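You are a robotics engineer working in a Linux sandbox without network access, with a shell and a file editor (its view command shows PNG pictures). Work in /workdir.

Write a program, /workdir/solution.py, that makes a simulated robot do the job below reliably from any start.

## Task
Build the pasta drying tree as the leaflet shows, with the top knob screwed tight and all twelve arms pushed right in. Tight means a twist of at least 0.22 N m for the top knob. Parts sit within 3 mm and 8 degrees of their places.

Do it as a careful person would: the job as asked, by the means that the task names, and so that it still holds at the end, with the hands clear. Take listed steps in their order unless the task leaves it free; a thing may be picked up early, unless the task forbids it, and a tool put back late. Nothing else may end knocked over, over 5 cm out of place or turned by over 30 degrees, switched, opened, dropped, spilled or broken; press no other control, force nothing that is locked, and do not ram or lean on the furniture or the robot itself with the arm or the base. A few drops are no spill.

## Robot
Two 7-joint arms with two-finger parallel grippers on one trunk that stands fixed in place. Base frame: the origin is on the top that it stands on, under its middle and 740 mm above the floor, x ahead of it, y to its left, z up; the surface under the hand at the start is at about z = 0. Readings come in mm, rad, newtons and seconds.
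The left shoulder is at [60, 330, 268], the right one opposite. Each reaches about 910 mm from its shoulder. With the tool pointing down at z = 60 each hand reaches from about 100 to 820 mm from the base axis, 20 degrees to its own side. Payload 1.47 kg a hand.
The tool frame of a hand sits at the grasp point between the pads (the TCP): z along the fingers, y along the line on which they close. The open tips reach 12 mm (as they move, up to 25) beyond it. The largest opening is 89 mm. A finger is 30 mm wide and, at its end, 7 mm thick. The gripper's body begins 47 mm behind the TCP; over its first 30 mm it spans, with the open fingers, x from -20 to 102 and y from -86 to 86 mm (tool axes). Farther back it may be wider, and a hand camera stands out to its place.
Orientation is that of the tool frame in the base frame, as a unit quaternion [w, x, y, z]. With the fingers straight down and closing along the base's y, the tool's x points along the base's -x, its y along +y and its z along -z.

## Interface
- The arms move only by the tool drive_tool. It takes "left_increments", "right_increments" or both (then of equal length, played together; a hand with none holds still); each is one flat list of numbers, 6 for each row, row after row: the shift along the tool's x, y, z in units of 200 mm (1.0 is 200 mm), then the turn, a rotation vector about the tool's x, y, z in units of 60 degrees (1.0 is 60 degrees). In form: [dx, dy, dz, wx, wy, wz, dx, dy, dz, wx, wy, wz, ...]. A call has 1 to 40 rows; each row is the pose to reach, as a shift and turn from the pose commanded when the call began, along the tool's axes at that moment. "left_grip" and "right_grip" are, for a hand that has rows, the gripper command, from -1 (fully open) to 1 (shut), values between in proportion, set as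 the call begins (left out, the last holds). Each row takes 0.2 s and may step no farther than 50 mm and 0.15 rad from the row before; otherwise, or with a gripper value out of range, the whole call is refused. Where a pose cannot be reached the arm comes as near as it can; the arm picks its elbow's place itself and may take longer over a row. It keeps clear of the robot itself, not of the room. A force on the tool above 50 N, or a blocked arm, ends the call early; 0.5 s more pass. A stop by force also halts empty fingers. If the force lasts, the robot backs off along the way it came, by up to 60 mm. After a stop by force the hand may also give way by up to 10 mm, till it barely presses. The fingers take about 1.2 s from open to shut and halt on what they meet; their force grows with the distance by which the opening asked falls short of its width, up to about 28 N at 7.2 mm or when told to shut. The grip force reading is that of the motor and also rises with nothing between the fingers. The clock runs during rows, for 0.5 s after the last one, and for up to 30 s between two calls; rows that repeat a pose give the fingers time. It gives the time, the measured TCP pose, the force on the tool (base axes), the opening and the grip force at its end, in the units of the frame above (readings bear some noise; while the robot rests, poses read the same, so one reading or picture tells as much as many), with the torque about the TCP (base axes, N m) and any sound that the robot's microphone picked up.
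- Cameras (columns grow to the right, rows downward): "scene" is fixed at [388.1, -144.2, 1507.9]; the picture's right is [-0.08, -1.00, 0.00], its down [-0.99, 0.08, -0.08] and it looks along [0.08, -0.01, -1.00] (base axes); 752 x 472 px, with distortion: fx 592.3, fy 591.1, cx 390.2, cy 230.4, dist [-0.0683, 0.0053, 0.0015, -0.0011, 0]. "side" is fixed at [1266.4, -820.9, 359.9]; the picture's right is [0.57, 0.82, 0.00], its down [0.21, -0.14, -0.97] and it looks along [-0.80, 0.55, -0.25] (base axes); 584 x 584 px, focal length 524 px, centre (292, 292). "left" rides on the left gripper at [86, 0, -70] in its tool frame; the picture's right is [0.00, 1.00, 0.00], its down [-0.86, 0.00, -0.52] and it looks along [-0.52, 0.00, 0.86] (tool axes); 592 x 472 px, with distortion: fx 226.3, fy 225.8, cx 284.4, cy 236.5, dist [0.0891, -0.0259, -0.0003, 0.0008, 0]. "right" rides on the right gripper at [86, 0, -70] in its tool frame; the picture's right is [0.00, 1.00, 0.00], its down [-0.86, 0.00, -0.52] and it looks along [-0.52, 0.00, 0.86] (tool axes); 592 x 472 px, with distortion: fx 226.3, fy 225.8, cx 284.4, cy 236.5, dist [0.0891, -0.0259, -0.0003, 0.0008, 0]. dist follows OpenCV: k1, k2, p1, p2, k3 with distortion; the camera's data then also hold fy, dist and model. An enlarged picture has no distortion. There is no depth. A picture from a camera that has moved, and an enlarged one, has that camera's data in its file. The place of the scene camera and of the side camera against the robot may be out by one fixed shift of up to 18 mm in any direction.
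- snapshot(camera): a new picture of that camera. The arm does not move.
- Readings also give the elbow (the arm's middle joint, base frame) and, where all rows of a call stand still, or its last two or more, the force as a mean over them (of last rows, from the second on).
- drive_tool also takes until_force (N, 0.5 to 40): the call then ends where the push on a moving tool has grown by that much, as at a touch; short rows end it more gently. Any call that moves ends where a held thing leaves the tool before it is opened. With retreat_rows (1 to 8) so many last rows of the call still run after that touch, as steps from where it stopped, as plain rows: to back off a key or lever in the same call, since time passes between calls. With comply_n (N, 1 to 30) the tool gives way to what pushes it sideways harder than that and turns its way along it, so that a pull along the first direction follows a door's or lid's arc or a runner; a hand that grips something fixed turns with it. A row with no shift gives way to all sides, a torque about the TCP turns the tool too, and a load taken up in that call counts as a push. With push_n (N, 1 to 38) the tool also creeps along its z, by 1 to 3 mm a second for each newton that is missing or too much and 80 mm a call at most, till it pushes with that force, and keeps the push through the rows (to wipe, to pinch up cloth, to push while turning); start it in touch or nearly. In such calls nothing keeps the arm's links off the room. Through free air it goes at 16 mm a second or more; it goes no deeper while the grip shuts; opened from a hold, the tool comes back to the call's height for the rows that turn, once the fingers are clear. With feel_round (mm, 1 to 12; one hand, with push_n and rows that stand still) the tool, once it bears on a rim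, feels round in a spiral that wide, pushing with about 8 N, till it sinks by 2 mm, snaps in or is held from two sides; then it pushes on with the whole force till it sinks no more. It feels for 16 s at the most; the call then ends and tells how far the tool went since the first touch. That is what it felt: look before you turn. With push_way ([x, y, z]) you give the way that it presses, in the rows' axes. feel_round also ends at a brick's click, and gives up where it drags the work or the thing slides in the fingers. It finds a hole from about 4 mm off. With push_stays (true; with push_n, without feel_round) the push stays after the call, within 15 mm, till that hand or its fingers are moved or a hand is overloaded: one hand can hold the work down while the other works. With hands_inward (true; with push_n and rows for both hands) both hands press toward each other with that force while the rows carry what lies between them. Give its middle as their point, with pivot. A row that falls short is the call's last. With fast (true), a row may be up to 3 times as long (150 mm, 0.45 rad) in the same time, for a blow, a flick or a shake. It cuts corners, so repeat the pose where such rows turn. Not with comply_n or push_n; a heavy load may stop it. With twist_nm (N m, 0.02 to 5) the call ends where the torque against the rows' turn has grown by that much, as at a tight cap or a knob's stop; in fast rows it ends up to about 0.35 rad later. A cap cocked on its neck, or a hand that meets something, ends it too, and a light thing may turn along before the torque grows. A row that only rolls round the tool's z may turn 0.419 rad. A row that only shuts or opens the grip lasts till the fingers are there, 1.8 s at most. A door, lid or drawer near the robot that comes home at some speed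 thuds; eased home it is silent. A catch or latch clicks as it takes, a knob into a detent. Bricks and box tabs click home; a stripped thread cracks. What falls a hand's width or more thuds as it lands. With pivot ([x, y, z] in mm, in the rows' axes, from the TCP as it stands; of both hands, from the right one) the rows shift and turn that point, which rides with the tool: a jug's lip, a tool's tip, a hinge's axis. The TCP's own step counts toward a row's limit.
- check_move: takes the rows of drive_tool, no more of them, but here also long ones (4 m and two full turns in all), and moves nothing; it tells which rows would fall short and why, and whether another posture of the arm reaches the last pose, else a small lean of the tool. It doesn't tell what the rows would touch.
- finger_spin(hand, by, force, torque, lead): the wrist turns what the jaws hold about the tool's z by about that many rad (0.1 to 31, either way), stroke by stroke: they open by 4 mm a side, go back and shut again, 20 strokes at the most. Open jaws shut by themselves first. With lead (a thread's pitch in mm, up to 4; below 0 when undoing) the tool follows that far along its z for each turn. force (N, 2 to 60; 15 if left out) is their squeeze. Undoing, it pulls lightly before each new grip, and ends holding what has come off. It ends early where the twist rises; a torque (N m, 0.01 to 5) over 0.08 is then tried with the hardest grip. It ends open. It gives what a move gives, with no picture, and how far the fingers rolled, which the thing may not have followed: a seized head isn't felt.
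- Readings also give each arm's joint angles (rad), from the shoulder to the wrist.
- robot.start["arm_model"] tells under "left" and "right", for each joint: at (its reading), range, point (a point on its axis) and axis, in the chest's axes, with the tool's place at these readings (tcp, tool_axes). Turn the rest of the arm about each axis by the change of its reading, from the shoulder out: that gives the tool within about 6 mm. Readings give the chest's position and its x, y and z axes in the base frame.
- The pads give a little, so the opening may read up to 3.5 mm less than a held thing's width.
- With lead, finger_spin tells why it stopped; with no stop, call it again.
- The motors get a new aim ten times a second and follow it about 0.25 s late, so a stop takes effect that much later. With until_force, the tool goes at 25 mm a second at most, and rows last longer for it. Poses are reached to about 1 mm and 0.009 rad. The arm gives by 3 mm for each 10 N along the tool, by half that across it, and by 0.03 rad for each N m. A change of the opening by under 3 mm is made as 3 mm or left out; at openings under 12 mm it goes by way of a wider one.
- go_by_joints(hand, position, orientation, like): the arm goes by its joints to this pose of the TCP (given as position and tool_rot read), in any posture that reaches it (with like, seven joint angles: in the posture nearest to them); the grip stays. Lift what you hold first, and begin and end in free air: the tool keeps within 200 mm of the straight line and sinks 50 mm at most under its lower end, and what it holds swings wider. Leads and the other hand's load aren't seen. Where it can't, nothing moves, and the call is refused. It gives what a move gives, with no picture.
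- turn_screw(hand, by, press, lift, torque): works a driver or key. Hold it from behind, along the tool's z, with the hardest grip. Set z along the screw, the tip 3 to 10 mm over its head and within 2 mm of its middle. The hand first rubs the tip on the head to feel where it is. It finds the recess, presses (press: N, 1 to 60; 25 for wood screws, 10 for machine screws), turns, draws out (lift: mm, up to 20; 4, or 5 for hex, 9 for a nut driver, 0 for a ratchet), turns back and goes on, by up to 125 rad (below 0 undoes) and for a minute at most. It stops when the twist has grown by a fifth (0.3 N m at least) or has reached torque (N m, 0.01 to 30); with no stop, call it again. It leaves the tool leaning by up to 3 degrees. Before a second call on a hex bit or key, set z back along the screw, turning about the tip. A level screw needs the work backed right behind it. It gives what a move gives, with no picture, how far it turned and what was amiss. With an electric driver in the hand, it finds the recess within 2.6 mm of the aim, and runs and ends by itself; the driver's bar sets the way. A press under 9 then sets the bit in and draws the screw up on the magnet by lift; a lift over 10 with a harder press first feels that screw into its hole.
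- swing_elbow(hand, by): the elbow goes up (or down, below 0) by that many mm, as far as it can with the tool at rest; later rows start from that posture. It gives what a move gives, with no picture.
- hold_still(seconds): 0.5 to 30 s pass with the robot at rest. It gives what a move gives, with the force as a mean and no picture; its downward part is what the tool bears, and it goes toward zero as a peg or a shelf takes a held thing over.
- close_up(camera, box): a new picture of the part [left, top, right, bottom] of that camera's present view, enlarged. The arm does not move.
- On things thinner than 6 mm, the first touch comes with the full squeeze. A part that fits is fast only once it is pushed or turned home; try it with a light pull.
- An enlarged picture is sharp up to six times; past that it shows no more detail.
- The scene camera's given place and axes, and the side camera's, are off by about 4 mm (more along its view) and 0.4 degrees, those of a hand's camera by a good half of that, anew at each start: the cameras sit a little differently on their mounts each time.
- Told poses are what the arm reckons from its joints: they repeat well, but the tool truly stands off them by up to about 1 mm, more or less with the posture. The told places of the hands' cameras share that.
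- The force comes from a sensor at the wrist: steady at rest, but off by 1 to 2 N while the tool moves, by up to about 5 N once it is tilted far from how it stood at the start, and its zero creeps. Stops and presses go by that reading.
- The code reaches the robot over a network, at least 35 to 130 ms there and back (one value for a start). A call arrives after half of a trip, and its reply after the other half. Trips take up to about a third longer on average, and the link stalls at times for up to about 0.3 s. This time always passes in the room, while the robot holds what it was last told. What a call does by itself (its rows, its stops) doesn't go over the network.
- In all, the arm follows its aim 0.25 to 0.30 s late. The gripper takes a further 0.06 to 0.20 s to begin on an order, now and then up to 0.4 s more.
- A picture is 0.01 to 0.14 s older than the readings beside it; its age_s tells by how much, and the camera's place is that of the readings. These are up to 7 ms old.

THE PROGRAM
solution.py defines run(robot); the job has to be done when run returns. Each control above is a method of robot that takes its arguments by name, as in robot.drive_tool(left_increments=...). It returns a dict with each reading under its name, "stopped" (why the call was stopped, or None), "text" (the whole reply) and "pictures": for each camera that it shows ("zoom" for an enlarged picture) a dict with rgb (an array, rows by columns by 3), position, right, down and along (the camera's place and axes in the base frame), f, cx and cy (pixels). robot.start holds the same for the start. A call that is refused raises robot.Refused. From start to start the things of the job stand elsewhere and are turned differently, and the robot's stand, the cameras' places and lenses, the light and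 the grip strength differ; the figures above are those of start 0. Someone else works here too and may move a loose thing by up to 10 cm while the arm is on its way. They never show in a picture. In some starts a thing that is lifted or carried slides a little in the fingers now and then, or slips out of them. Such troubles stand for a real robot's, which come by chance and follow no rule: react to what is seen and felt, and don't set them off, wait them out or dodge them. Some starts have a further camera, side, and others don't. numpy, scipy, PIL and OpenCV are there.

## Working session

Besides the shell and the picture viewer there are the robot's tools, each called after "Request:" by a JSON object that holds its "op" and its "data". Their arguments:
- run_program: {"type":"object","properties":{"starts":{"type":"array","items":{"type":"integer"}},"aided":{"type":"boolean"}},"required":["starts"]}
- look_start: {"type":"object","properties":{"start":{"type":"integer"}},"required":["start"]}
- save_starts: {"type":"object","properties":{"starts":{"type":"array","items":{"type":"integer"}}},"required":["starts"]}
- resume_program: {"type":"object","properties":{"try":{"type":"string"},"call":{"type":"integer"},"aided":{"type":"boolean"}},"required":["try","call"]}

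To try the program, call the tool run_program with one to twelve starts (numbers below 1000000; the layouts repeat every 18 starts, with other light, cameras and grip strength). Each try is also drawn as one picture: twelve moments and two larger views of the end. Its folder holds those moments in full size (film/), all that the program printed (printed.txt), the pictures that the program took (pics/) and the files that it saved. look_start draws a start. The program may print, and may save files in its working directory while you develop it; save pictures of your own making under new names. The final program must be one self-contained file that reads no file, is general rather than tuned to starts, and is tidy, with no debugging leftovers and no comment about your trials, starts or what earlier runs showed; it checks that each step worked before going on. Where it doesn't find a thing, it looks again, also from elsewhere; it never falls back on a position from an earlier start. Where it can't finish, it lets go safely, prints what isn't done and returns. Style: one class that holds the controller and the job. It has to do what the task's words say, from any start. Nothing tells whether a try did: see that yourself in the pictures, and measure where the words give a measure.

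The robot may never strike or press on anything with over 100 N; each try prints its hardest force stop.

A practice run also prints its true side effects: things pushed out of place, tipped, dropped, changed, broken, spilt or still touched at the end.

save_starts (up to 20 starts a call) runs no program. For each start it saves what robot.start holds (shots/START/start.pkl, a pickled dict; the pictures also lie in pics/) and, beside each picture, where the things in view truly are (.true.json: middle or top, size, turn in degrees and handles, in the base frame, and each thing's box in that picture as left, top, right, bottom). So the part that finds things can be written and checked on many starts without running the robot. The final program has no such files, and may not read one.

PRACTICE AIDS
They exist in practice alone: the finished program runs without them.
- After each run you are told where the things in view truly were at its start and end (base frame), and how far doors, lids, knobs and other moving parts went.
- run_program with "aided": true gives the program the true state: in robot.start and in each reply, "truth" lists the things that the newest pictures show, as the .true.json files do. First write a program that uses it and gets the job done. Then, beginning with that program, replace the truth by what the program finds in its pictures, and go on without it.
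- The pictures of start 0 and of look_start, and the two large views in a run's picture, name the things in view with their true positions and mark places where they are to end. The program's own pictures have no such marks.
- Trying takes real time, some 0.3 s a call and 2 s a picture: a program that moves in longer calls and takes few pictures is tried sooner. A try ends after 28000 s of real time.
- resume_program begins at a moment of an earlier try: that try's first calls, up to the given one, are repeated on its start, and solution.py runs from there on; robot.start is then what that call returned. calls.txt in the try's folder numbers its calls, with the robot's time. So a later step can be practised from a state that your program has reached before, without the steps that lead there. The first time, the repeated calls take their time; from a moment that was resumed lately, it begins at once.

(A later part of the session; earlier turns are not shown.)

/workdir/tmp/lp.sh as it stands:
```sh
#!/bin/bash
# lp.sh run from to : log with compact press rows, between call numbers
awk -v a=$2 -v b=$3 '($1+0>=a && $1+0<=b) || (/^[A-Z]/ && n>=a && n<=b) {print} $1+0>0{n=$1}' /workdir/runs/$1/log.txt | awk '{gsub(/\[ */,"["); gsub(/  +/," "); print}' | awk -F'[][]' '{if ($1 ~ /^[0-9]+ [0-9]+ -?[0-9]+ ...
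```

```bash
cd /workdir; cat src/c_vision.py src/c_find.py src/c_room.py
```

```text
def pixels(picture, points):
    """Where points of the base frame show in a picture."""
    C = put(inv(picture['eye']), points)
    x, y = (C[..., i] / np.maximum(C[..., 2], 1) for i in (0, 1))
    if 'dist' in picture:
        k1, k2, p1, p2, k3 = picture['dist']
        r = np.minimum(x * x + y * y, 3)
        s = 1 + k1 * r + k2 * r ** 2 + k3 * r ** 3
        x, y = x * s + 2 * p1 * x * y + p2 * (r + 2 * x * x), y * s + p1 * (r + 2 * y * y) + 2 * p2 * x * y
    return np.stack([picture['cx'] + picture['f'] * x, picture['cy'] + picture.get('fy', picture['f']) * y], -1)


def sample(image, at):
    return cv2.remap(image, np.float32(at), None, cv2.INTER_LINEAR, borderMode=cv2.BORDER_REPLICATE)


def in_sight(picture, points):
    """Tells which points lie within a picture and not behind the robot."""
    at, eye, balls = pixels(picture, points), picture['eye'][:3, 3], picture['blockers']
    rays, centres = points - eye, balls[:, :3] - eye
    dot = unit(rays) @ centres.T
    along = np.clip(dot, 0, np.linalg.norm(rays, axis=-1)[..., None])
    return (((centres ** 2).sum(1) + along * (along - 2 * dot) > balls[:, 3] ** 2).all(-1)
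            & (at > 4).all(-1) & (at < np.array(picture['rgb'].shape[1::-1]) - 5).all(-1)
            & (rays @ picture['eye'][:3, 1] < .74 * (rays @ picture['eye'][:3, 2])))


def rim(radius, hexagon, n):
    """Points round a circle or a hexagon, and the directions of the line there."""
    if hexagon:
        corners = np.array([heading(k * 60 * DEG) for k in range(7)]) * radius / np.cos(30 * DEG)
        sides = np.diff(corners, axis=0)
        points = corners[:6, None] + sides[:, None] * np.linspace(.2, .8, n // 6)[:, None]
        return points.reshape(-1, 3), np.repeat(unit(sides), n // 6, 0)
    a = (np.arange(n) + .5) * 2 * np.pi / n
    return np.c_[np.cos(a), np.sin(a), 0 * a] * radius, np.c_[-np.sin(a), np.cos(a), 0 * a]


def covered(shape, eye, points):
    """Tells which points a shape hides from the eye; all in the shape's frame."""
    hidden, rays = np.zeros(len(points), bool), eye - points + 1e-9
    for low, high, radius, fillet, _ in shape.get('solids', ()):
        skin = .3 + .4 * fillet
        first, last = np.sort([(low + skin - points[:, 2]) / rays[:, 2], (high - skin - points[:, 2]) / rays[:, 2]], 0)
        first, last = np.maximum(first, 0), np.minimum(last, 1)
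        t = np.clip(-(points * rays)[:, :2].sum(1) / (rays[:, :2] ** 2).sum(1), first, last)
        hidden |= (first < last) & (np.linalg.norm((points + t[:, None] * rays)[:, :2], axis=1) < radius - skin)
    return hidden


def outline(shape, eye):
    """Points on the edges that a shape shows to the eye, and the edges' directions; all in the shape's frame."""
    edges = [(np.linspace(a, b, 12), np.tile(unit(b - a), (12, 1))) for a, b in shape.get('lines', ())]
    away, toward = np.hypot(*eye[:2]), bearing(eye)
    for low, high, radius, fillet, hexagon in shape.get('solids', ()):
        if hexagon:
            corners = np.arange(6) * 60 * DEG
            front = away * np.cos(toward - corners - 30 * DEG) > radius
            shown = front | np.roll(front, 1) if np.linalg.norm(eye) < 200 else front != np.roll(front, 1)
            flanks = [heading(a) * radius / np.cos(30 * DEG) for a in corners[shown]]
        else:
            flanks = [heading(toward + side * np.arccos(radius / away)) * radius for side in (1, -1) if away > radius]
        heights = np.linspace(low + fillet + .5, high - fillet - .5, int(np.clip((high - low) / 3, 6, 40)))
        edges += [(flank + heights[:, None] * UP, np.tile(UP, (len(heights), 1))) for flank in flanks]
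        for z, side in ((low + fillet, -1), (high - fillet, 1)):
            points, along = rim(radius - fillet, hexagon, 48 if radius < 25 else 96)
            points[:, 2] = z
            outward, normal = np.cross(along, UP), unit(np.cross(along, eye - points))
            normal *= np.sign((normal * (outward + side * UP)).sum(1))[:, None]
            grazed = ((normal * outward).sum(1) > -1e-3) & (normal[:, 2] * side > -1e-3)
            edges.append(((points + fillet * normal)[grazed], along[grazed]))
    for T, radius, hexagon in shape.get('holes', ()):
        if unit(eye - T[:3, 3]) @ T[:3, 2] > .25:
            points, along = rim(radius, hexagon, 36)
            edges.append((put(T, points), along @ T[:3, :3].T))
    return tuple(np.vstack(part) for part in zip(*edges))


def fit(scene, sigma, search=True):
    """Adjusts parameters till the edges of a scene lie on the edges in its pictures.

    scene(x) lists (shape, pose, picture); sigma tells how far each parameter may be from zero.
    Returns the parameters and, for each entry of the scene, the share of its edges that were found."""
    sigma, random = np.array(sigma, float), np.random.default_rng(0)
    n = len(sigma)
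    x = np.zeros(n)
    for stage in range(-2 * search, 4):
        entries, moved = scene(x * sigma), [scene((x + 1e-3 * e) * sigma) for e in np.eye(n)]
        J, probes = [], []
        for i, (shape, T, picture) in enumerate(entries):
            eye = picture['eye'][:3, 3]
            points, along = outline(shape, put(inv(T), eye))
            seen = in_sight(picture, put(T, points))
            for other, S, shown_in in entries:
                if shown_in is picture:
                    seen &= ~covered(other, put(inv(S), eye), put(inv(S) @ T, points))
            points, along = points[seen], along[seen]
            at = pixels(picture, put(T, points))
            tangent = unit(pixels(picture, put(T, points + .1 * along)) - at)
            normal = tangent[:, ::-1] * [1, -1]
            J.append(np.stack([((pixels(m[i][2], put(m[i][1], points)) - at) * normal).sum(1) * 1e3 for m in moved], 1))
            probes.append((picture, at, tangent, normal))
        owner, J = np.repeat(np.arange(len(J)), [len(j) for j in J]), np.vstack(J)
        if len(J) < 12:
            return x * sigma, np.zeros(len(entries))
        spread = (1, .4, 0)[min(stage + 2, 2)]
        span = int(np.clip(2.5 * spread * np.linalg.norm(J, axis=1).max(), 8, 120))
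        steps, rows = np.arange(-span, span + 1.), np.arange(len(J))
        profiles = np.vstack([sum(sample(picture['log'], (at + a * tangent)[:, None] + normal[:, None] * steps[:, None])
                                  for a in (-2, 0, 2)) / 3 for picture, at, tangent, normal in probes if len(at)])
        contrast, slope = (np.linalg.norm(ndimage.gaussian_filter1d(p, 1., axis=1, order=1, mode='nearest'), axis=2)
                           for p in (profiles, np.exp(profiles)))
        edge = contrast / (contrast + .05)
        if spread:
            best, scatter = np.zeros(n), np.eye(n) * spread ** 2
            for blur in (span / 16, span / 32, 1, .7):
                trials = np.vstack([best, random.multivariate_normal(best, scatter, 1200)])
                columns = np.clip(np.rint(trials @ J.T) + span, 0, 2 * span).astype(int)
                score = (ndimage.gaussian_filter1d(edge, max(blur, .7), axis=1)[rows, columns].mean(1)
                         - .002 * ((trials + x) ** 2).sum(1))
                elite = trials[np.argsort(-score)[:25]]
                best, scatter = elite[0], np.cov(elite.T).reshape(n, n) * 1.5 + np.eye(n) * 1e-6
            x = x + best
            continue
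        width = 3 if stage < 2 else 2
        j = np.argmax((contrast * np.exp(-.5 * (steps / width) ** 2))[:, 1:-1], 1) + 1
        for _ in range(2):
            j = np.clip(j + np.sign(slope[rows, j + 1] - slope[rows, j - 1]).astype(int)
                        * (np.maximum(slope[rows, j + 1], slope[rows, j - 1]) > slope[rows, j]), 1, 2 * span - 1)
        a, b, c = slope[rows, j - 1], slope[rows, j], slope[rows, j + 1]
        gap = steps[j] + np.clip(.5 * (a - c) / np.minimum(a - 2 * b + c, -1e-9), -.5, .5)
        trust, change = edge[rows, j] * (b >= np.maximum(a, c)), np.zeros(n)
        for _ in range(4):
            weighted = J.T * trust / (1 + ((gap - J @ change) * 2 / width) ** 2) ** 2
            change = np.linalg.solve(weighted @ J + 2 * np.eye(n), weighted @ gap - 2 * x)
        x = x + change
    found = (np.abs(gap - J @ change) < 1.5) & (trust > .2)
    return x * sigma, np.bincount(owner, found, len(entries)) / np.maximum(np.bincount(owner, None, len(entries)), 20)


def tint(picture, points):
    """Lightness, redness and blueness at some points, as logarithms."""
    red, green, blue = np.moveaxis(sample(picture['log'], pixels(picture, points)), -1, 0)
    return np.stack([green, red - green, blue - green], -1)


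def top_view(picture, middle, radius, height):
    """The tints of a level square in cells of 2 mm, which cells are seen well, and the cells' places."""
    span = np.arange(-radius, radius, 2.)
    places = np.stack([*np.meshgrid(middle[0] + span, middle[1] + span, indexing='ij'), np.full((len(span),) * 2, height)], -1)
    coarse = places[2::4, 2::4]
    seen = in_sight(picture, coarse) & (unit(coarse - picture['eye'][:3, 3])[..., 2] < -.62)
    return tint(picture, places), cv2.resize(np.uint8(seen), (len(span),) * 2, interpolation=cv2.INTER_NEAREST) > 0, places


def peaks(score, least, apart):
    """The highest local maxima of an array, highest first."""
    tops = np.argwhere((score > least) & (score == ndimage.maximum_filter(score, apart)))
    return sorted(map(tuple, tops), key=lambda index: -score[index])[:24]


def spot_rods(feature, seen, width, length, beside):
    """Cells and headings of the bars that stand out to both sides all along their length."""
    size, side = feature.shape[::-1], round(beside / 2)
    best, headings = np.zeros(feature.shape), np.zeros(feature.shape)
    for degrees in range(0, 180, 4):
        M = cv2.getRotationMatrix2D((size[0] / 2, size[1] / 2), 90 - degrees, 1)
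        turned = cv2.warpAffine(np.float32(np.dstack([feature, seen])), M, size)
        inner, outer = (cv2.blur(turned[..., 0], (7, n)) for n in (int(width / 8) * 2 + 1, 1))
        ridge = inner - np.maximum(np.roll(outer, side, 0), np.roll(outer, -side, 0))
        score = cv2.blur(np.tanh(1.5 * ridge) * turned[..., 1], (int(length / 4) * 2 + 1, 1))
        score = cv2.warpAffine(score, M, size, flags=cv2.WARP_INVERSE_MAP | cv2.INTER_LINEAR)
        headings[score > best] = degrees * DEG
        best = np.maximum(best, score)
    return [(cell, headings[cell]) for cell in peaks(ndimage.gaussian_filter(best, .7), .4, 9)]


def spot_discs(feature, seen, radii):
    """Cells in the middle of the discs that stand out nearly all round."""
    smooth = cv2.GaussianBlur(feature, (0, 0), .7 + radii[0] / 16)
    inner, outer = (np.array([np.roll(smooth, np.rint(heading(k * 30 * DEG)[:2] * r / 2).astype(int), (0, 1))
                              for k in range(12)]) for r in radii)
    return [(cell, 0.) for cell in peaks(np.sort(inner - outer, 0)[1:7].mean(0) * seen, .4, int(radii[1]))]


def bulk(name):
    """The two ends and the radius of a part's largest piece."""
    return max(SHAPES[name]['solids'], key=lambda solid: (solid[1] - solid[0]) * solid[2] ** 2)[:3]


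def length(name):
    return SHAPES[name]['solids'][-1][1]


def middle(name, T):
    return put(T, UP * length(name) / 2)


def racked(T):
    """Tells whether an arm lies in a rack."""
    return middle('arm', T)[2] > 19 and abs(T[2, 2]) < 2.5 * DEG


def short_of(name, T, distance):
    """The tool's pose on its way to take a part at T: rods are neared from above, other parts along the fingers."""
    return shift(z=distance) @ T if name in RODS else T @ shift(z=-distance)


def capsule(name, T):
    """A capsule that roughly covers a part."""
    return np.r_[put(T, [4 * UP, (length(name) - 4) * UP]).ravel(), max(solid[2] for solid in SHAPES[name]['solids'])]


def cover(name):
    """Balls that cover a part, as rows of centre and radius."""
    if name == 'foot':
        return np.c_[rim(70, False, 18)[0] + 9 * UP, np.full(18, 17)]
    return np.array([(0, 0, z, radius + 2) for low, high, radius, _, _ in SHAPES[name]['solids']
                     for z in np.linspace(low, high, int((high - low) / max(radius, 10)) + 3)[1:-1]])


def lying(name, T, x):
    """Moves a part on the table: across and along, about the vertical and, where x goes on, by height and pitch."""
    x, half = np.r_[x, 0, 0], shift(z=length(name) / 2)
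    about = turn(y=x[2]) @ turn(x=x[4]) if name in RODS else turn(z=x[2])
    return shift(*(x[0] * T[:3, 0] + x[1] * np.cross(T[:3, 0], UP) + x[3] * UP)) @ T @ half @ about @ inv(half)


def looks_like(picture, name, T, ends=False):
    """Tells whether a part's colour differs from its surroundings as it should, with wood all round."""
    weights, contrast, _, radii, _ = LOOKS[name]
    low, high, radius = bulk(name)
    if name in RODS:
        high = length(name) if name == 'wand' else high
        rings = [np.linspace((x, 0, low + 4), (x, 0, high - 4), 36) for x in (0, radii[1], -radii[1])]
    else:
        rings = [rim(r, False, 36)[0] + UP * high for r in radii]
    far = rim(length(name) / 2 + 20 if name in RODS else radius + 22, False, 36)[0]
    points = np.array([put(T, ring) for ring in rings] + [far + middle(name, T)])
    tints, seen = tint(picture, points), in_sight(picture, points)
    shown = seen[:-1].all(0)
    if shown.mean() < .4 or not seen[-1].any() or np.percentile((tints[-1] @ (0, 1, -1))[seen[-1]], 65) < .25:
        return False
    if name in RODS and np.median((tints[0] @ (0, 1, -1))[shown]) < .25:
        return False
    step = ((tints[0] - tints[1:-1]) @ weights).mean(0)[shown] / contrast
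    return np.percentile(step, 40) > .55 and (not ends or min(step[:3].mean(), step[-3:].mean()) > .2)


def find_parts(picture, names, centre, radius):
    """Lists name, pose and certainty of the loose parts that a picture shows whole, around a point."""
    tints, seen, places = top_view(picture, centre, radius, 20.)
    eye, found = picture['eye'][:3, 3], []
    for name in (name for name in LOOKS if name in names):
        weights, contrast, heights, radii, least = LOOKS[name]
        low, high, size = bulk(name)
        feature = np.float32(tints @ weights) / contrast
        spots = spot_rods(feature, seen, 2 * size, high - low, radii[1]) if name in RODS else spot_discs(feature, seen, radii)
        for cell, angle in spots:
            if found and capsule_gaps(places[cell][None], np.array([capsule(*f[:2]) for f in found])) < 4:
                continue
            guesses = []
            for height in heights:
                at = eye + (places[cell] - eye) * (eye[2] - height) / (eye[2] - 20)
                ways = (1,) if name == 'arm' else (1, -1)
                guesses += [level(at, way * heading(angle)) @ shift(z=-(low + high) / 2) for way in ways
                            ] if name in RODS else [shift(*at[:2])]
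            if name == 'foot':
                ring = put(guesses[0], rim(62, False, 72)[0] + 36 * UP)
                yellow = ndimage.uniform_filter1d(-tint(picture, ring[None])[0, :, 2], 3, mode='wrap')
                guesses = [guesses[0] @ turn(z=(np.argmax(yellow) + .5) * 5 * DEG)]
            fits = []
            for guess in (guess for guess in guesses if looks_like(picture, name, guess)):
                sigma = [2.2, 7, .04] if name in RODS else [5, 5, .05 if name == 'foot' else .3]
                x, share = fit(lambda x: [(SHAPES[name], lying(name, guess, x), picture)], sigma)
                fits.append((name, lying(name, guess, x), share[0]))
            _, T, share = max(fits, key=lambda f: f[2], default=(name, None, 0))
            if share > least and looks_like(picture, name, T, name in RODS):
                around = outline(SHAPES[name], put(inv(T), eye))[0]
                if in_sight(picture, put(T, np.vstack([around, UP * [[-8], [length(name) + 8]]]))).all():
                    found.append((name, T, share))
    return found


def stereo(a, b):
    """The points that two pictures, taken side by side, show alike."""
    base = b['eye'][:3, 3] - a['eye'][:3, 3]
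    x = unit(base)
    y = unit(np.cross(a['eye'][:3, 2], x))
    focus, width, height, most = 240., 640, 500, 112
    u, v = np.meshgrid(np.arange(width + most, dtype=float), np.arange(height, dtype=float))
    rays = np.dstack([(u - most - width / 2) / focus, (v - height / 2) / focus, np.ones_like(u)]) @ [x, y, np.cross(x, y)]
    views = [sample(cv2.GaussianBlur(p['rgb'], (0, 0), .7), pixels(p, p['eye'][:3, 3] + 100 * rays)) for p in (a, b)]
    apart = cv2.StereoSGBM_create(0, most, 5, P1=600, P2=4000, disp12MaxDiff=1, uniquenessRatio=10, speckleWindowSize=150,
                                  speckleRange=1, mode=cv2.STEREO_SGBM_MODE_HH).compute(*views) / 16
    grey = [np.float32(view.mean(2)) for view in views]
    first, second = (cv2.Sobel(g, cv2.CV_32F, 1, 0) / 8 for g in (grey[0], sample(grey[1], np.dstack([u - apart, v]))))
    both, power, other = (cv2.blur(p, (7, 7)) for p in (first * second, first ** 2, second ** 2))
    sure = (apart > 12) & (both > .8 * np.sqrt(np.abs(power * other))) & (power > .3)
    points = a['eye'][:3, 3] + rays[sure] * (focus * np.linalg.norm(base) / apart[sure])[:, None]
    for picture in (a, b):
        wide = dict(picture, blockers=picture['blockers'] * [1, 1, 1, 1.3])
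        points = points[in_sight(wide, points + 15 * unit(points - picture['eye'][:3, 3]))]
    return points


def cells_under(points):
    """The index of the map's cells under some points."""
    index = np.rint((points[:, :2] - MAP_CORNER[:2]) / MAP_CELL).astype(int)
    return tuple(np.clip(index, 0, np.subtract(MAP_SHAPE[:2], 1)).T)


def plain_cells(picture, table):
    """The cells of the map in which a picture shows the table's own colour and no sharp edge."""
    tints = np.array([tint(picture, MAP + (x, y, 0)) for x in (-6, -2, 2, 6) for y in (-6, -2, 2, 6)])
    usual = np.abs(tints.mean(0) - np.median(tints[0][table], 0)) < (.45, .15, .15)
    return usual.all(2) & (np.ptp(tints[..., 0], axis=0) < .22)


def cell_counts(points):
    """How many points lie over each cell of the map."""
    bounds = [MAP_CORNER[i] + MAP_CELL * (np.arange(MAP_SHAPE[i] + 1) - .5) for i in (0, 1)]
    return np.histogram2d(points[:, 0], points[:, 1], bounds)[0]


def hull(cells):
    """The convex hull of some cells of the map."""
    filled = np.zeros(cells.shape, np.uint8)
    if cells.any():
        cv2.fillConvexPoly(filled, cv2.convexHull(np.int32(np.argwhere(cells)[:, ::-1])), 1)
    return filled > 0


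def level_cells(points, height, tolerance, least):
    """The cells that belong to wide surfaces at some height."""
    dense = ndimage.uniform_filter(cell_counts(points[np.abs(points[:, 2] - height) < tolerance]), 3) > least
    return large(ndimage.binary_opening(dense, iterations=1), 150)


def large(cells, least):
    groups = ndimage.label(ndimage.binary_dilation(cells, iterations=2))[0]
    return cells & (np.bincount(groups.ravel(), cells.ravel())[groups] >= least)


def height_map(points, known):
    """The height of what stands taller than the loose parts. A wall may stand wherever no table or floor was seen."""
    tall = points[(points[:, 2] > 65) & (points[:, 2] < 700)]
    above, below = (ndimage.gaussian_filter(cell_counts(p), 1) for p in (tall, points[np.abs(points[:, 2] - 10) < 30]))
    heights = np.zeros(MAP_SHAPE[:2])
    for z in range(65, 700, 15):
        heights[ndimage.gaussian_filter(cell_counts(tall[tall[:, 2] > z]), 1) > 1.2] = z + 15
    heights = ndimage.grey_dilation(ndimage.grey_closing(heights * large((heights > 0) & (above > below), 30), 7), 3)
    seen = hull(level_cells(points, 0, 12, 2) | level_cells(points, FLOOR, 60, 1))
    seen = ndimage.distance_transform_edt(np.pad(seen, 1))[1:-1, 1:-1] > 6.5
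    return np.where(hull(seen | known), heights, 2000)
```

```bash
cd /workdir; cat tmp/lg.sh; ls runs | tail -14; tmp/lg.sh 027_start71 1 2000 170 | grep -v "site\|stroke\|seat" | cut -c1-170 | head -150
```

```text
#!/bin/bash
# lg.sh run from to [width]: log without press rows
bash /workdir/tmp/lp.sh $1 $2 $3 ${4:-200} | grep -v -E "^[0-9]+ [0-9]+ +-?[0-9]+ +[-0-9]"
025_start40
026_start40
027_start54
027_start55
027_start56
027_start57
027_start59
027_start61
027_start62
027_start63
027_start64
027_start66
027_start70
027_start71
2 2 calibrate left [-0.44 -0.69 1.27] [1.]
3 2 calibrate right [3.05 -0.45 -1.63] [1.]
9 7 glance [500. -350. 0.] right 0.97
15 13 found [('cherry', 0.77), ('walnut', 0.97), ('wand', 0.92), ('arm', 0.85), ('arm', 0.88), ('arm', 0.89), ('arm', 0.96), ('arm', 0.88), ('arm', 0.88)]
15 13 glance [140. 50. 0.] left 0.21
21 26 found [('foot', 0.9), ('cherry', 0.68), ('arm', 0.95), ('arm', 0.98), ('arm', 0.96), ('arm', 0.94), ('arm', 0.95), ('spacer', 1.0), ('knob', 1.0)]
21 26 glance [-40. -20. 0.] left 1.94
30 50 found [('foot', 0.84), ('arm', 0.91), ('arm', 0.95), ('arm', 0.96), ('arm', 0.87), ('arm', 0.87)]
30 50 glance [-30. 450. 0.] left 2.46
37 62 found [('arm', 0.85)]
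37 62 glance [-160. 40. 0.] right 2.86
45 74 found [('arm', 0.9), ('arm', 0.95), ('arm', 0.92), ('knob', 0.83)]
45 74 glance [650. -600. 0.] right 2.15
52 84 found [('walnut', 0.91), ('arm', 0.9), ('arm', 0.91), ('arm', 0.88), ('arm', 0.84)]
52 84 glance [-30. -380. 0.] right 2.41
60 95 found []
60 95 loose [('arm', [64.0, 109.0, 22.0], 0.94), ('arm', [90.0, 134.0, 22.0], 0.95), ('arm', [117.0, 158.0, 22.0], 0.98), ('arm', [144.0, 183.0, 22.0], 0.93), ('arm', [17
60 95 == stand the foot cpu 42 real 238
60 95 fetch cherry [('left', 2.9), ('right', 2.2)]
66 110 measure cherry [353.66 -269.11 14. ] [27.45 0. ] [1.0] False True
69 116 take right cherry [-0.65 -0.15 -0.18] 57.1
75 122 hold right cherry 0.91 0.92 [0.14 0.18 -0.14 0.08 -0.11 -0.37] tip [0.08 0.2 -0.16] SLID
77 127 ! drive_tool stopped in row 11 (right hand): the force on the tool changed by as much as was asked
79 130 fetch foot [('left', 4.5), ('right', 5.0)]
87 142 measure foot [155.73 -200.95 22. ] [-82.82 0. ] [0.9] False True
90 148 take left foot [0.77 0.08 0.1 ] 40.5
104 178 measure foot [379.99 -239.99 22. ] [-82.7 0. ] [0.92] False True
104 178 == fit the post cpu 53 real 364
104 178 glance [-160. 70. 0.] left 2.8
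114 192 found [('arm', 0.94), ('arm', 0.77), ('arm', 0.88)]
114 192 glance [0. 0. 0.] right 1.47
120 202 found [('cherry', 0.78), ('arm', 0.96), ('arm', 0.95), ('arm', 1.0), ('arm', 0.91), ('arm', 0.85), ('spacer', 0.84), ('knob', 1.0)]
120 202 glance [540. -140. 0.] right 0.66
126 213 found [('post', 0.79), ('cherry', 0.73), ('walnut', 0.75), ('wand', 0.82), ('arm', 0.9), ('arm', 0.9), ('arm', 0.92), ('arm', 0.89), ('arm', 0.85), ('arm', 0.84)]
126 213 fetch post [('left', 3.9), ('right', 1.8)]
131 226 measure post [438.33 -63.74 30.2 ] [147.33 0. ] [0.84, 0.63, 0.56, 0.43] (0.84, 30.2, 0.4) True
134 232 take right post [-0.92 -0.39 -0.51] 27.9
141 240 hold right post 0.88 0.88 [0.05 0.34 -0.13 1.15 0.04 0.83] tip [0.12 -0.07 -0.21] 
141 240 locate right [1.32 -1.02 -1.08] [0. -0. 0.47] [0.98 0.88]
145 248 ! drive_tool stopped in row 17 (right hand): the force on the tool changed by as much as was asked
150 253 stands post [0.07 0.13 -0.76] [0.14 -0.55 -0.04] [0.76]
150 253 == fit the wand cpu 70 real 471
150 253 fetch wand [('left', inf), ('right', 1.8)]
155 261 measure wand [424.43 -118.61 20.5 ] [147.52 0. ] [0.8, 0.63, 0.68, 0.47] (0.84, 24.3, 0.2) True
158 268 take right wand [0.61 -0.04 -0.41] 9.9
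165 277 hold right wand 0.88 1.0 [2.41 0.09 3.06 -0.22 -2.36 -0. ] tip [-0.69 0.38 5.54] SLID
165 277 locate right [0.8 0.29 0.2 ] [-0. -0. -0.] [1. 1.]
169 282 ! drive_tool stopped in row 6 (right hand): the force on the tool changed by as much as was asked
181 295 ! drive_tool stopped in row 7 (right hand): the force on the tool changed by as much as was asked
194 308 ! drive_tool stopped in row 6 (right hand): the force on the tool changed by as much as was asked
210 328 stands wand [5.99 0.11 -0.11] [-0.62 -2.13 0. ] [0.76]
210 328 == fit the cherry cpu 71 real 583
210 328 fetch cherry [('left', inf), ('right', 2.2)]
215 336 measure cherry [250.56 30.21 14. ] [67.11 0. ] [0.86] False True
218 342 take right cherry [0.15 -0.04 -0.4 ] 58.1
225 351 hold right cherry 0.95 0.95 [-0.06 0.17 -0.12 0.25 0.28 0.28] tip [0.11 0.01 -0.12] SLID
225 351 locate right [0.42 0.73 -0.07] [0.06 -0.2 0.24] [0.86 0.95]
231 364 == fit the spacer cpu 72 real 630
231 364 fetch spacer []
231 364 fetch spacer [('left', 5.3), ('right', 4.9)]
239 374 measure spacer [98.88 1.79 10. ] [-0.1 0. ] [0.99] False True
242 380 take right spacer [-0.26 -0.08 -0.3 ] 0.0
Could not fit the spacer: the right hand did not get hold of the spacer
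244 383 == fit the spacer cpu 72 real 650
244 383 glance [100. 0. 0.] right 0.38
251 390 found [('arm', 0.92), ('arm', 0.91), ('arm', 0.98), ('arm', 0.88), ('arm', 0.93), ('spacer', 0.9), ('knob', 1.0)]
251 390 fetch spacer []
251 390 fetch spacer [('left', 5.4), ('right', 6.1)]
265 415 measure spacer [69.45 -69.62 10. ] [0.13 0. ] [0.97] False True
268 422 take left spacer [-0.11 0.1 0.31] 31.3
275 430 hold left spacer 0.93 0.94 [-0.17 0.04 -0.28 0.06 -0.05 -0. ] tip [-0.2 0.01 -0.28] SLID
277 434 ! drive_tool stopped in row 11 (left hand): the force on the tool changed by as much as was asked
279 437 fetch spacer [('left', inf), ('right', 1.5)]
286 447 measure spacer [250.16 -40.3 10. ] [63.96 0. ] [0.97] False True
289 453 take right spacer [-0.43 0.17 -0.2 ] 30.3
296 462 hold right spacer 0.99 0.99 [0.03 0.15 -0.57 -0.01 0.44 -0. ] tip [0.25 0.15 -0.57] SLID
296 462 locate right [-1.14 -0.48 -0.31] [0.05 -0.19 -0.62] [0.96 0.99]
300 471 ! drive_tool stopped in row 21 (right hand): the force on the tool changed by as much as was asked
302 474 == fit the walnut cpu 77 real 762
302 474 fetch walnut [('right', 1.9)]
307 480 measure walnut [425.62 -492.86 14. ] [-22.35 0. ] [0.89] False True
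310 486 take right walnut [0.95 -0.15 -0.7 ] 57.5
317 494 hold right walnut 0.94 0.94 [-0.06 0.15 -0.16 -0.19 0.19 0.62] tip [0.05 0.24 -0.15] SLID
317 494 locate right [0. 0.54 -0.2 ] [-0.21 -0.12 -0.26] [0.85 0.94]
321 502 ! drive_tool stopped in row 17 (right hand): the force on the tool changed by as much as was asked
323 505 == fit the knob cpu 78 real 802
323 505 fetch knob [('left', inf), ('right', 6.8)]
333 529 measure knob [-8.08 -111.77 15.15] [0.35 0. ] [0.88] False True
336 536 take right knob [-0.04 -0.57 0.7 ] 35.7
346 550 hold right knob 0.78 0.86 [-0.94 0.17 0.59 -0.01 0.7 0. ] tip [-0.51 0.17 0.58] SLID
346 550 locate right [-0.01 -0.04 -0.38] [-0.26 -0.18 0. ] [0.88 0.86]
355 569 thread [0.1 0. -1.5] [378.6 -241.6 327.7] [-1.09 -0.98 0.81 2.17 0.67 1.72 1.77]
356 570 == screw the knob tight cpu 85 real 903
410 696 ! drive_tool stopped in row 17 (right hand): the torque grew by the amount asked
420 707 twists [0.05 0.15 0.17 0.2 0.22 0.27 0.26 0.31] [-1.4 -1.8 7.6] [380.3 -241. 318.5]
422 710 == push in 12 arms cpu 86 real 1170
422 710 glance [40. 0. 0.] left 0.66
428 717 found [('arm', 0.91), ('arm', 0.91), ('arm', 0.92), ('arm', 0.92), ('arm', 0.94)]
428 717 ease [50. 50. 50. 2.4 1.3 0.6 0.8 0.6 1.9 0.9 1.5 4.5 50. 50. 50. ]
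428 717 pair 11 -113 0.97
428 717 fetch_arm left left [171.29 207.57 22. ] [2.4, 2.4, 5.3, 8.6]
433 726 measure arm [171.56 208.41 22. ] [132.53 0. ] [0.88, 0.58] (0.9, 21.4, 0.1) True
435 730 ! drive_tool stopped in row 13 (left hand): the force on the tool changed by as much as was asked
437 733 take left arm [1.16 -0.1 -2.33] 11.9
439 735 fetch_arm right right [593.35 -372.99 22. ] [2.4, 2.3, 3.2, 4.9, 4.5]
444 741 measure arm [592.49 -374.51 22. ] [166.43 0. ] [0.88, 0.72] (0.9, 21.1, 0.3) True
446 746 ! drive_tool stopped in row 13 (right hand): the force on the tool changed by as much as was asked
448 748 take right arm [1.25 0.02 -1.93] 11.9
450 750 face 11 0.0 2.2
458 762 hold left arm 0.89 0.97 [-0.25 0.24 0.57 0.91 0.16 -0. ] tip [-0.08 -0.74 0.35] 
458 762 locate left [1.21 -0.23 -0.1 ] [-0.03 -0.2 -2.51] [0.9 0.89]
459 762 hold right arm 0.9 0.89 [0.15 0.08 0.66 -0.08 -0.25 0. ] tip [-0.13 0.17 1.02] 
459 762 locate right [-0.45 0.19 -0.22] [0.28 0.18 -2.12] [0.93 0.9 ]
504 806 locate left [0.65 -0.47 -0.26] [-0.02 -0.19 0. ] [0.94]
504 806 inspect left [14.27 1.03 0.8 ] [0.83 0.97 0.85 0.85]
504 806 locate right [-0.43 0.44 -0.22] [0.08 0.47 0. ] [0.88]
504 806 inspect right [12.53 -0.76 0.48] [0.83 0.91 0.84 0.35]
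527 830 pressed [13.47 10.48] 23.95 [39.73 41.46]
544 845 locate left [0.61 -0.39 -0.15] [0.02 -0.21 0. ] [0.9]
544 845 inspect left [14.11 1.35 2.22] [0.78 0.93 0.76 0.85]
544 845 locate right [-0.66 0.05 -0.19] [0.04 0.45 0. ] [0.91]
544 845 inspect right [14.02 -0.23 1.65] [0.92 0.92 0.74 0.2 ]
545 846 == push in 10 arms cpu 91 real 1465
545 846 glance [10. 0. 0.] left 0.33
551 852 found [('arm', 0.87), ('arm', 0.96), ('arm', 0.91), ('arm', 0.94)]
551 852 pair 1 -55 1.6
551 852 fetch_arm left left [143.71 182.57 22. ] [1.7, 4.7, 8.8]
556 860 measure arm [144.19 183.62 22. ] [132.56 0. ] [0.82, 0.56] (0.83, 21.6, -0.2) True
558 864 ! drive_tool stopped in row 14 (left hand): the force on the tool changed by as much as was asked
560 867 take left arm [0.79 -0.19 -2.66] 11.9
562 869 fetch_arm right right [461.23 -389.07 22. ] [1.5, 3.9, 5.8, 5.6]
566 873 measure arm [455.68 -388.38 6. ] [138.04 0. ] [0.55, 0.82] (0.84, 5.5, -0.5) True
566 873 fetch_arm right right [603.15 -339.52 22. ] [14.5, 4.2, 5.5, 5.8]
570 877 measure arm [600.49 -339.81 22. ] [166.28 0. ] [0.93, 0.72] (0.92, 21.1, -0.8) True
573 884 take right arm [0.31 0.21 -1.09] 11.9
575 886 face 1 0.0 1.79
582 896 hold left arm 0.79 0.83 [0.68 -0.12 0.49 -0.6 -1.17 -0. ] tip [-0.6 0.53 2.12] 
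582 896 locate left [0.63 0.6 -0.3 ] [-0.23 -0.45 2.13] [0.89 0.96 0. 0.79]
583 896 hold right arm 0.74 0.83 [0.15 -0.13 1.31 -0.89 0.29 -0. ] tip [0.46 0.81 0.9 ] 
583 896 locate right [-1.34 -0.37 -0.15] [-0.37 -0.46 0.96] [0.94 0. 0.93 0.75]
621 933 locate left [0.74 0.67 -0.38] [-0.19 -0.73 -0.12] [0.78 1. 0.42]
621 933 inspect left [13.81 -1.14 0.55] [0.9 0.85 0.86 0.8 ]
621 933 locate right [-0.55 -0.91 -0. ] [-0.57 -0.09 -0.77] [0.88 0.95 0.9 ]
621 933 inspect right [13.68 0.87 0.87] [0.79 0.9 0.91 0.1 ]
643 957 ! drive_tool stops so far: 1 | stopped in row 2 (left hand): the arm was blocked
643 957 pressed [17.41 7.72] 25.13 [-0.08 2.02]
644 958 ! drive_tool stops so far: 1
645 959 ! drive_tool stops so far: 1
646 961 ! drive_tool stops so far: 1
647 962 ! drive_tool stops so far: 1
```

```bash
cd /workdir; tmp/lp.sh 027_start71 620 660 200 | cut -c1-200; echo ......; tmp/lg.sh 027_start71 660 2000 170 | grep -v "site\|stroke\|seat\|stops so far: .$" | cut -c1-150 | grep -v "locate\| hold " | head -190
```

```text
621 933 locate left [0.74 0.67 -0.38] [-0.19 -0.73 -0.12] [0.78 1. 0.42]
621 933 inspect left [13.81 -1.14 0.55] [0.9 0.85 0.86 0.8 ]
621 933 locate right [-0.55 -0.91 -0. ] [-0.57 -0.09 -0.77] [0.88 0.95 0.9 ]
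621 933 inspect right [13.68 0.87 0.87] [0.79 0.9 0.91 0.1 ]
624 938 4  -0.1 0.4 4.1 1.2 1. 3.4 | 0. 0. 0. 0. 0. 0.
625 940 4  -0.1 -1.1 3.9 0.7 0. 2.7 | -0.1 0.2 0. -0.1 0.2 0.1
626 940 4  -1.1 -0.8 1.7 -1.3 0.1 0.8 | -0.1 0.5 0.1 -0. 0.2 -0.1
627 941 4  1. 1. -0.1 0.4 -0. -1.2 | -0.1 0.5 0.1 -0.1 0.4 0.4
628 942 4  0.6 -0.9 -0.7 -0.3 -0. -1.6 | -0.1 0.1 3.5 -0.1 0.1 3.2
629 943 40  -0.7 -1.5 12.8 -0.4 -0.1 12.3 | 0. 0.2 3.9 -0. 0. 4.2
630 944 40  0.8 -2.8 12.3 0.1 -0.6 12.5 | -0.1 0.3 8.8 -0.1 -0.3 8. 
631 945 40  -0.4 -2.7 12.3 0.1 1. 12.3 | -0.3 1. 12.6 -0.3 -0.5 11.9
632 946 40  0.8 -2.8 12.2 -0.6 0.4 12.3 | -0.1 0.7 16. -0.1 -0.6 15.3
633 947 40  -0.1 -1.7 12.3 0.8 -0.2 12.1 | 0. 0.1 19.1 -0.2 -0.7 19.3
634 948 40  0.9 -3. 11.9 0.1 -0.1 12.3 | -0.5 0.5 24.9 0.1 -1. 23.6
635 949 40  0.6 -3.9 12. 0.1 0.2 12.1 | -0. 0.4 28.6 0. -0.9 27.3
636 950 40  -1.2 -4.3 12.3 -0.7 0.4 11.8 | -0.5 0.3 33. -0.2 -1.3 31.7
637 951 40  -0.1 -3.2 12.5 0.2 -0.5 11.4 | -0.2 0.2 35.1 -0.1 -1.3 33.9
638 952 40  0.4 -4.3 13.2 0.2 0. 10.6 | -0.4 0.6 38.5 -0.1 -0.6 37.1
639 953 40  -0.6 -4.8 14.2 -0.4 1.3 9.4 | -0.3 0.4 37.4 -0.1 0.4 37.8
640 954 40  0.2 -6.7 15.5 0.7 0.2 8.2 | -0.1 -0.4 36.7 0.3 0.5 38. 
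641 955 40  1.1 -7.3 16. 0.3 1.5 7.7 | -0. -0.1 37.6 0.6 0.5 38.9
642 956 40  -1.5 -5.5 16.6 -0.3 0.3 7.2 | 0. -0.5 36.5 0.2 1.1 39.5
643 957 ! drive_tool stops so far: 1 | stopped in row 2 (left hand): the arm was blocked
643 957 40  -1.4 -7.1 17.4 -0.3 0.1 7.7 | 0.1 0.1 -0.1 -0.1 0.4 2. 
643 957 pressed [17.41 7.72] 25.13 [-0.08 2.02]
643 957 0  -1.4 -7.1 17.4 -0.3 0.1 7.7 | 0.1 0.1 -0.1 -0.1 0.4 2. 
644 958 ! drive_tool stops so far: 1
644 958 0  -0. -1.2 17. -0.7 -0.3 8.2 | -0.1 0. 0.2 -0.3 0. 1.4
645 959 ! drive_tool stops so far: 1
645 959 0  -0. -1.1 16.9 -0.1 -0.3 9.  | 0. 0.2 0.1 -0.4 0.3 0.3
646 961 ! drive_tool stops so far: 1
647 962 ! drive_tool stops so far: 1
648 964 ! drive_tool stops so far: 1
651 965 ! drive_tool stops so far: 1
653 965 locate left [0.47 0.87 -0.3 ] [0.04 -0.25 1.2 ] [0.84 0.85 0.29]
653 965 inspect left [13.62 -0.71 -0.03] [0.79 0.87 0.86 0.75]
653 965 locate right [-0.48 -0.64 -0.23] [-0.44 0.01 0.13] [0.88 0.9 0.91]
653 965 inspect right [13.33 1.14 0.05] [0.78 0.87 0.87 0.4 ]
654 967 ! drive_tool stops so far: 1
654 967 == push in 8 arms cpu 96 real 1707
654 967 glance [590. -440. 0.] right 0.59
655 969 ! go_by_joints stops so far: 1
656 970 ! go_by_joints stops so far: 1
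657 972 ! go_by_joints stops so far: 1
658 973 ! drive_tool stops so far: 1
660 975 ! drive_tool stops so far: 1
......
662 975 found [('arm', 0.88), ('arm', 0.91), ('arm', 0.84)]
662 975 face 11 60.0 1.37
677 1005 turned [60. 76.36] [0. 2.3 -0.1] [-1.3 -3.4 1.5]
678 1007 turned [60. 60.35] [-1.9 1.1 -0.1] [1.9 -2. 0.9]
683 1012 pair 9 -110 0.86
683 1012 fetch_arm left left [117.37 158.19 22. ] [5.1, 9.0]
690 1021 measure arm [118.06 158.86 22. ] [132.58 0. ] [0.92, 0.58] (0.93, 21.2, -1.2) True
692 1026 ! drive_tool stops so far: 1 | stopped in row 14 (left hand): the force on the tool changed by as much as was asked
694 1028 take left arm [1.79 -0.05 -2.08] 11.9
696 1030 fetch_arm right right [610.12 -303.01 22. ] [4.6, 8.0]
701 1036 measure arm [608.88 -304.7 22. ] [166.47 0. ] [0.89, 0.67] (0.92, 21.4, -0.7) True
704 1042 take right arm [-0.03 -0.05 -1.64] 11.9
706 1045 face 9 0.0 2.17
758 1098 inspect left [13.32 0.52 -0.32] [0.9 0.8 0.95 0.9 ]
758 1098 inspect right [14. -0.73 -0.57] [0.9 0.82 0.89 0.15]
779 1120 pressed [14.59 8.41] 23.0 [39.34 40.89]
794 1133 inspect left [13.69 1.16 0.57] [0.89 0.8 0.94 0.95]
794 1133 inspect right [13.69 -1.32 0.12] [0.88 0.82 0.84 0.45]
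795 1135 == push in 6 arms cpu 103 real 2035
795 1135 glance [-110. 500. 0.] left 1.07
803 1146 found []
803 1146 pair 10 -77 0.66
803 1146 fetch_arm left left [65.12 109.75 22. ] [23.7, 21.4, 6.8]
812 1161 measure arm [64.64 109.54 22. ] [132.55 0. ] [0.91, 0.61] (0.92, 21.5, 0.8) True
814 1165 ! drive_tool stops so far: 1 | stopped in row 13 (left hand): the force on the tool changed by as much as was asked
816 1168 take left arm [1.27 1. -2.5 ] 11.9
818 1170 fetch_arm right right [619.74 -268.67 22. ] [8.3]
822 1176 measure arm [617.37 -268.58 22. ] [166.23 0. ] [0.84, 0.74] (0.85, 12.0, -0.1) True
825 1183 take right arm [0.27 -0.08 -1.23] 11.6
827 1185 face 10 0.0 0.71
877 1244 inspect left [13.72 -1.43 0.41] [0.9 0.84 0.74 0.64]
877 1244 inspect right [12.2 0.52 0.72] [0.93 0.82 0.9 0.72]
896 1265 pressed [12.3 10.62] 22.92 [41.22 41.28]
910 1277 inspect left [13.76 -0.76 0.48] [0.85 0.82 0.77 0.62]
910 1277 inspect right [13. 1.6 0.09] [0.94 0.86 0.89 0.71]
911 1278 == push in 4 arms cpu 110 real 2363
911 1278 glance [180. -660. 0.] right 2.5
918 1284 found []
918 1284 face 10 -20.0 1.0
930 1304 turned [-20. -36.19] [-1.2 3.1 1.2] [2.3 -4. 0.4]
931 1306 turned [-20. -20.32] [1.5 1.4 0.3] [-1.8 -3.2 2.5]
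936 1311 pair 0 -43 0.97
936 1311 fetch_arm left left [93.9 140.61 6. ] [21.0, 21.5, 27.3]
942 1320 measure arm [90.79 133.35 22.7 ] [132.51 1.55] [0.76, 0.59, 0.88] (0.88, 22.7, 1.6) True
942 1320 fetch_arm left left [90.79 133.35 22.7 ] [2.1]
946 1324 measure arm [90.38 133.18 22. ] [132.64 0. ] [0.84, 0.59] (0.85, 21.9, 0.1) True
948 1328 ! drive_tool stops so far: 1 | stopped in row 13 (left hand): the force on the tool changed by as much as was asked
950 1331 take left arm [1.16 -0.49 -2.45] 11.6
952 1333 fetch_arm right right [631.96 -229.68 6. ] [19.3]
957 1339 measure arm [625.82 -233.58 22. ] [166.35 0. ] [0.85, 0.5] (0.88, 20.6, -0.8) True
Could not push in 4 arms: there is no arm for the right hand
957 1339 == push in 4 arms cpu 114 real 2471
957 1339 glance [-20. 0. 0.] right 0.63
976 1361 found []
976 1361 pair 0 -43 0.97
Could not push in 4 arms: there is no arm for the right hand
976 1361 == push in 4 arms cpu 117 real 2509
976 1361 glance [-140. -10. 0.] right 2.65
982 1368 found []
982 1368 pair 0 -43 0.97
Could not push in 4 arms: there is no arm for the right hand
982 1368 == push in 4 arms cpu 119 real 2522
982 1368 glance [500. -920. 0.] right 2.68
989 1378 found []
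989 1378 pair 0 -43 0.97
Could not push in 4 arms: there is no arm for the right hand
989 1378 == push in 4 arms cpu 121 real 2542
989 1378 glance [480. 0. 0.] right 0.34
995 1387 found [('arm', 0.93), ('arm', 0.87), ('arm', 0.83)]
995 1387 pair 0 -43 0.97
995 1387 fetch_arm right right [263.68 226.1 6. ] [14.3]
1000 1398 measure arm [261.49 224.68 5.16] [128.61 0.1 ] [0.55, 0.86, 0.97] (0.97, 5.2, 0.1) True
1002 1402 ! drive_tool stops so far: 1 | stopped in row 14 (right hand): the force on the tool changed by as much as was asked
1004 1405 take right arm [0.45 0.48 -2.6 ] 11.6
1011 1414 ! drive_tool stops so far: 1 | stopped in row 11 (right hand): the force on the tool changed by as much as was asked
1013 1418 fetch_arm right right [90.38 133.18 22. ] [2.0]
1030 1437 measure arm [90.73 133.59 22. ] [-47.67 0. ] [0.95, 0.69] (0.96, 21.2, 0.7) True
1032 1441 ! drive_tool stops so far: 1 | stopped in row 14 (right hand): the force on the tool changed by as much as was asked
1034 1444 take right arm [1.77 0.13 -1.98] 11.6
1036 1446 face 0 0.0 0.83
1080 1491 inspect left [13.13 0.58 0.94] [0.88 0.7 0.76 0.53]
1080 1491 inspect right [13.99 1. 0.98] [0.93 0.86 0.89 0.69]
1098 1511 pressed [10.17 11.95] 22.12 [40.52 40.39]
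1112 1522 inspect left [12.75 -2.82 0.59] [0.91 0.83 0.81 0.74]
1112 1522 inspect right [13.72 -0.02 0.95] [0.92 0.84 0.86 0.64]
1113 1524 == push in 2 arms cpu 128 real 2863
1113 1524 face 10 50.0 1.0
1128 1549 turned [50. 66.09] [2.9 0.9 1.8] [-4.2 -2.3 0.8]
1129 1551 turned [50. 50.03] [-0.9 -2.4 1.1] [0.4 0. 0.6]
1134 1556 pair 8 -110 0.83
1134 1556 fetch_arm left left [430.72 -114.46 6. ] [17.2]
1140 1563 measure arm [414.91 -125.8 22. ] [146.93 0. ] [0.53, 0.53] (0.59, 9.6, -0.2) False
Could not push in 2 arms: the arm is not where it was
1140 1563 == push in 2 arms cpu 130 real 2956
1140 1563 pair 8 -110 0.83
Could not push in 2 arms: there is no arm for the left hand
1140 1563 == push in 2 arms cpu 131 real 2956
1140 1563 pair 8 -110 0.83
Could not push in 2 arms: there is no arm for the left hand
1140 1563 == push in 2 arms cpu 131 real 2956
1140 1563 pair 8 -110 0.83
Could not push in 2 arms: there is no arm for the left hand
1140 1563 == push in 2 arms cpu 131 real 2956
1140 1563 pair 8 -110 0.83
Could not push in 2 arms: there is no arm for the left hand
1140 1563 == push in 2 arms cpu 131 real 2956
1140 1563 pair 8 -110 0.83
Could not push in 2 arms: there is no arm for the left hand
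1140 1563 == push in 2 arms cpu 131 real 2956
1140 1563 pair 8 -110 0.83
Could not push in 2 arms: there is no arm for the left hand
Not done: push in 2 arms
1143 1568 end cpu 131 real 2961
```

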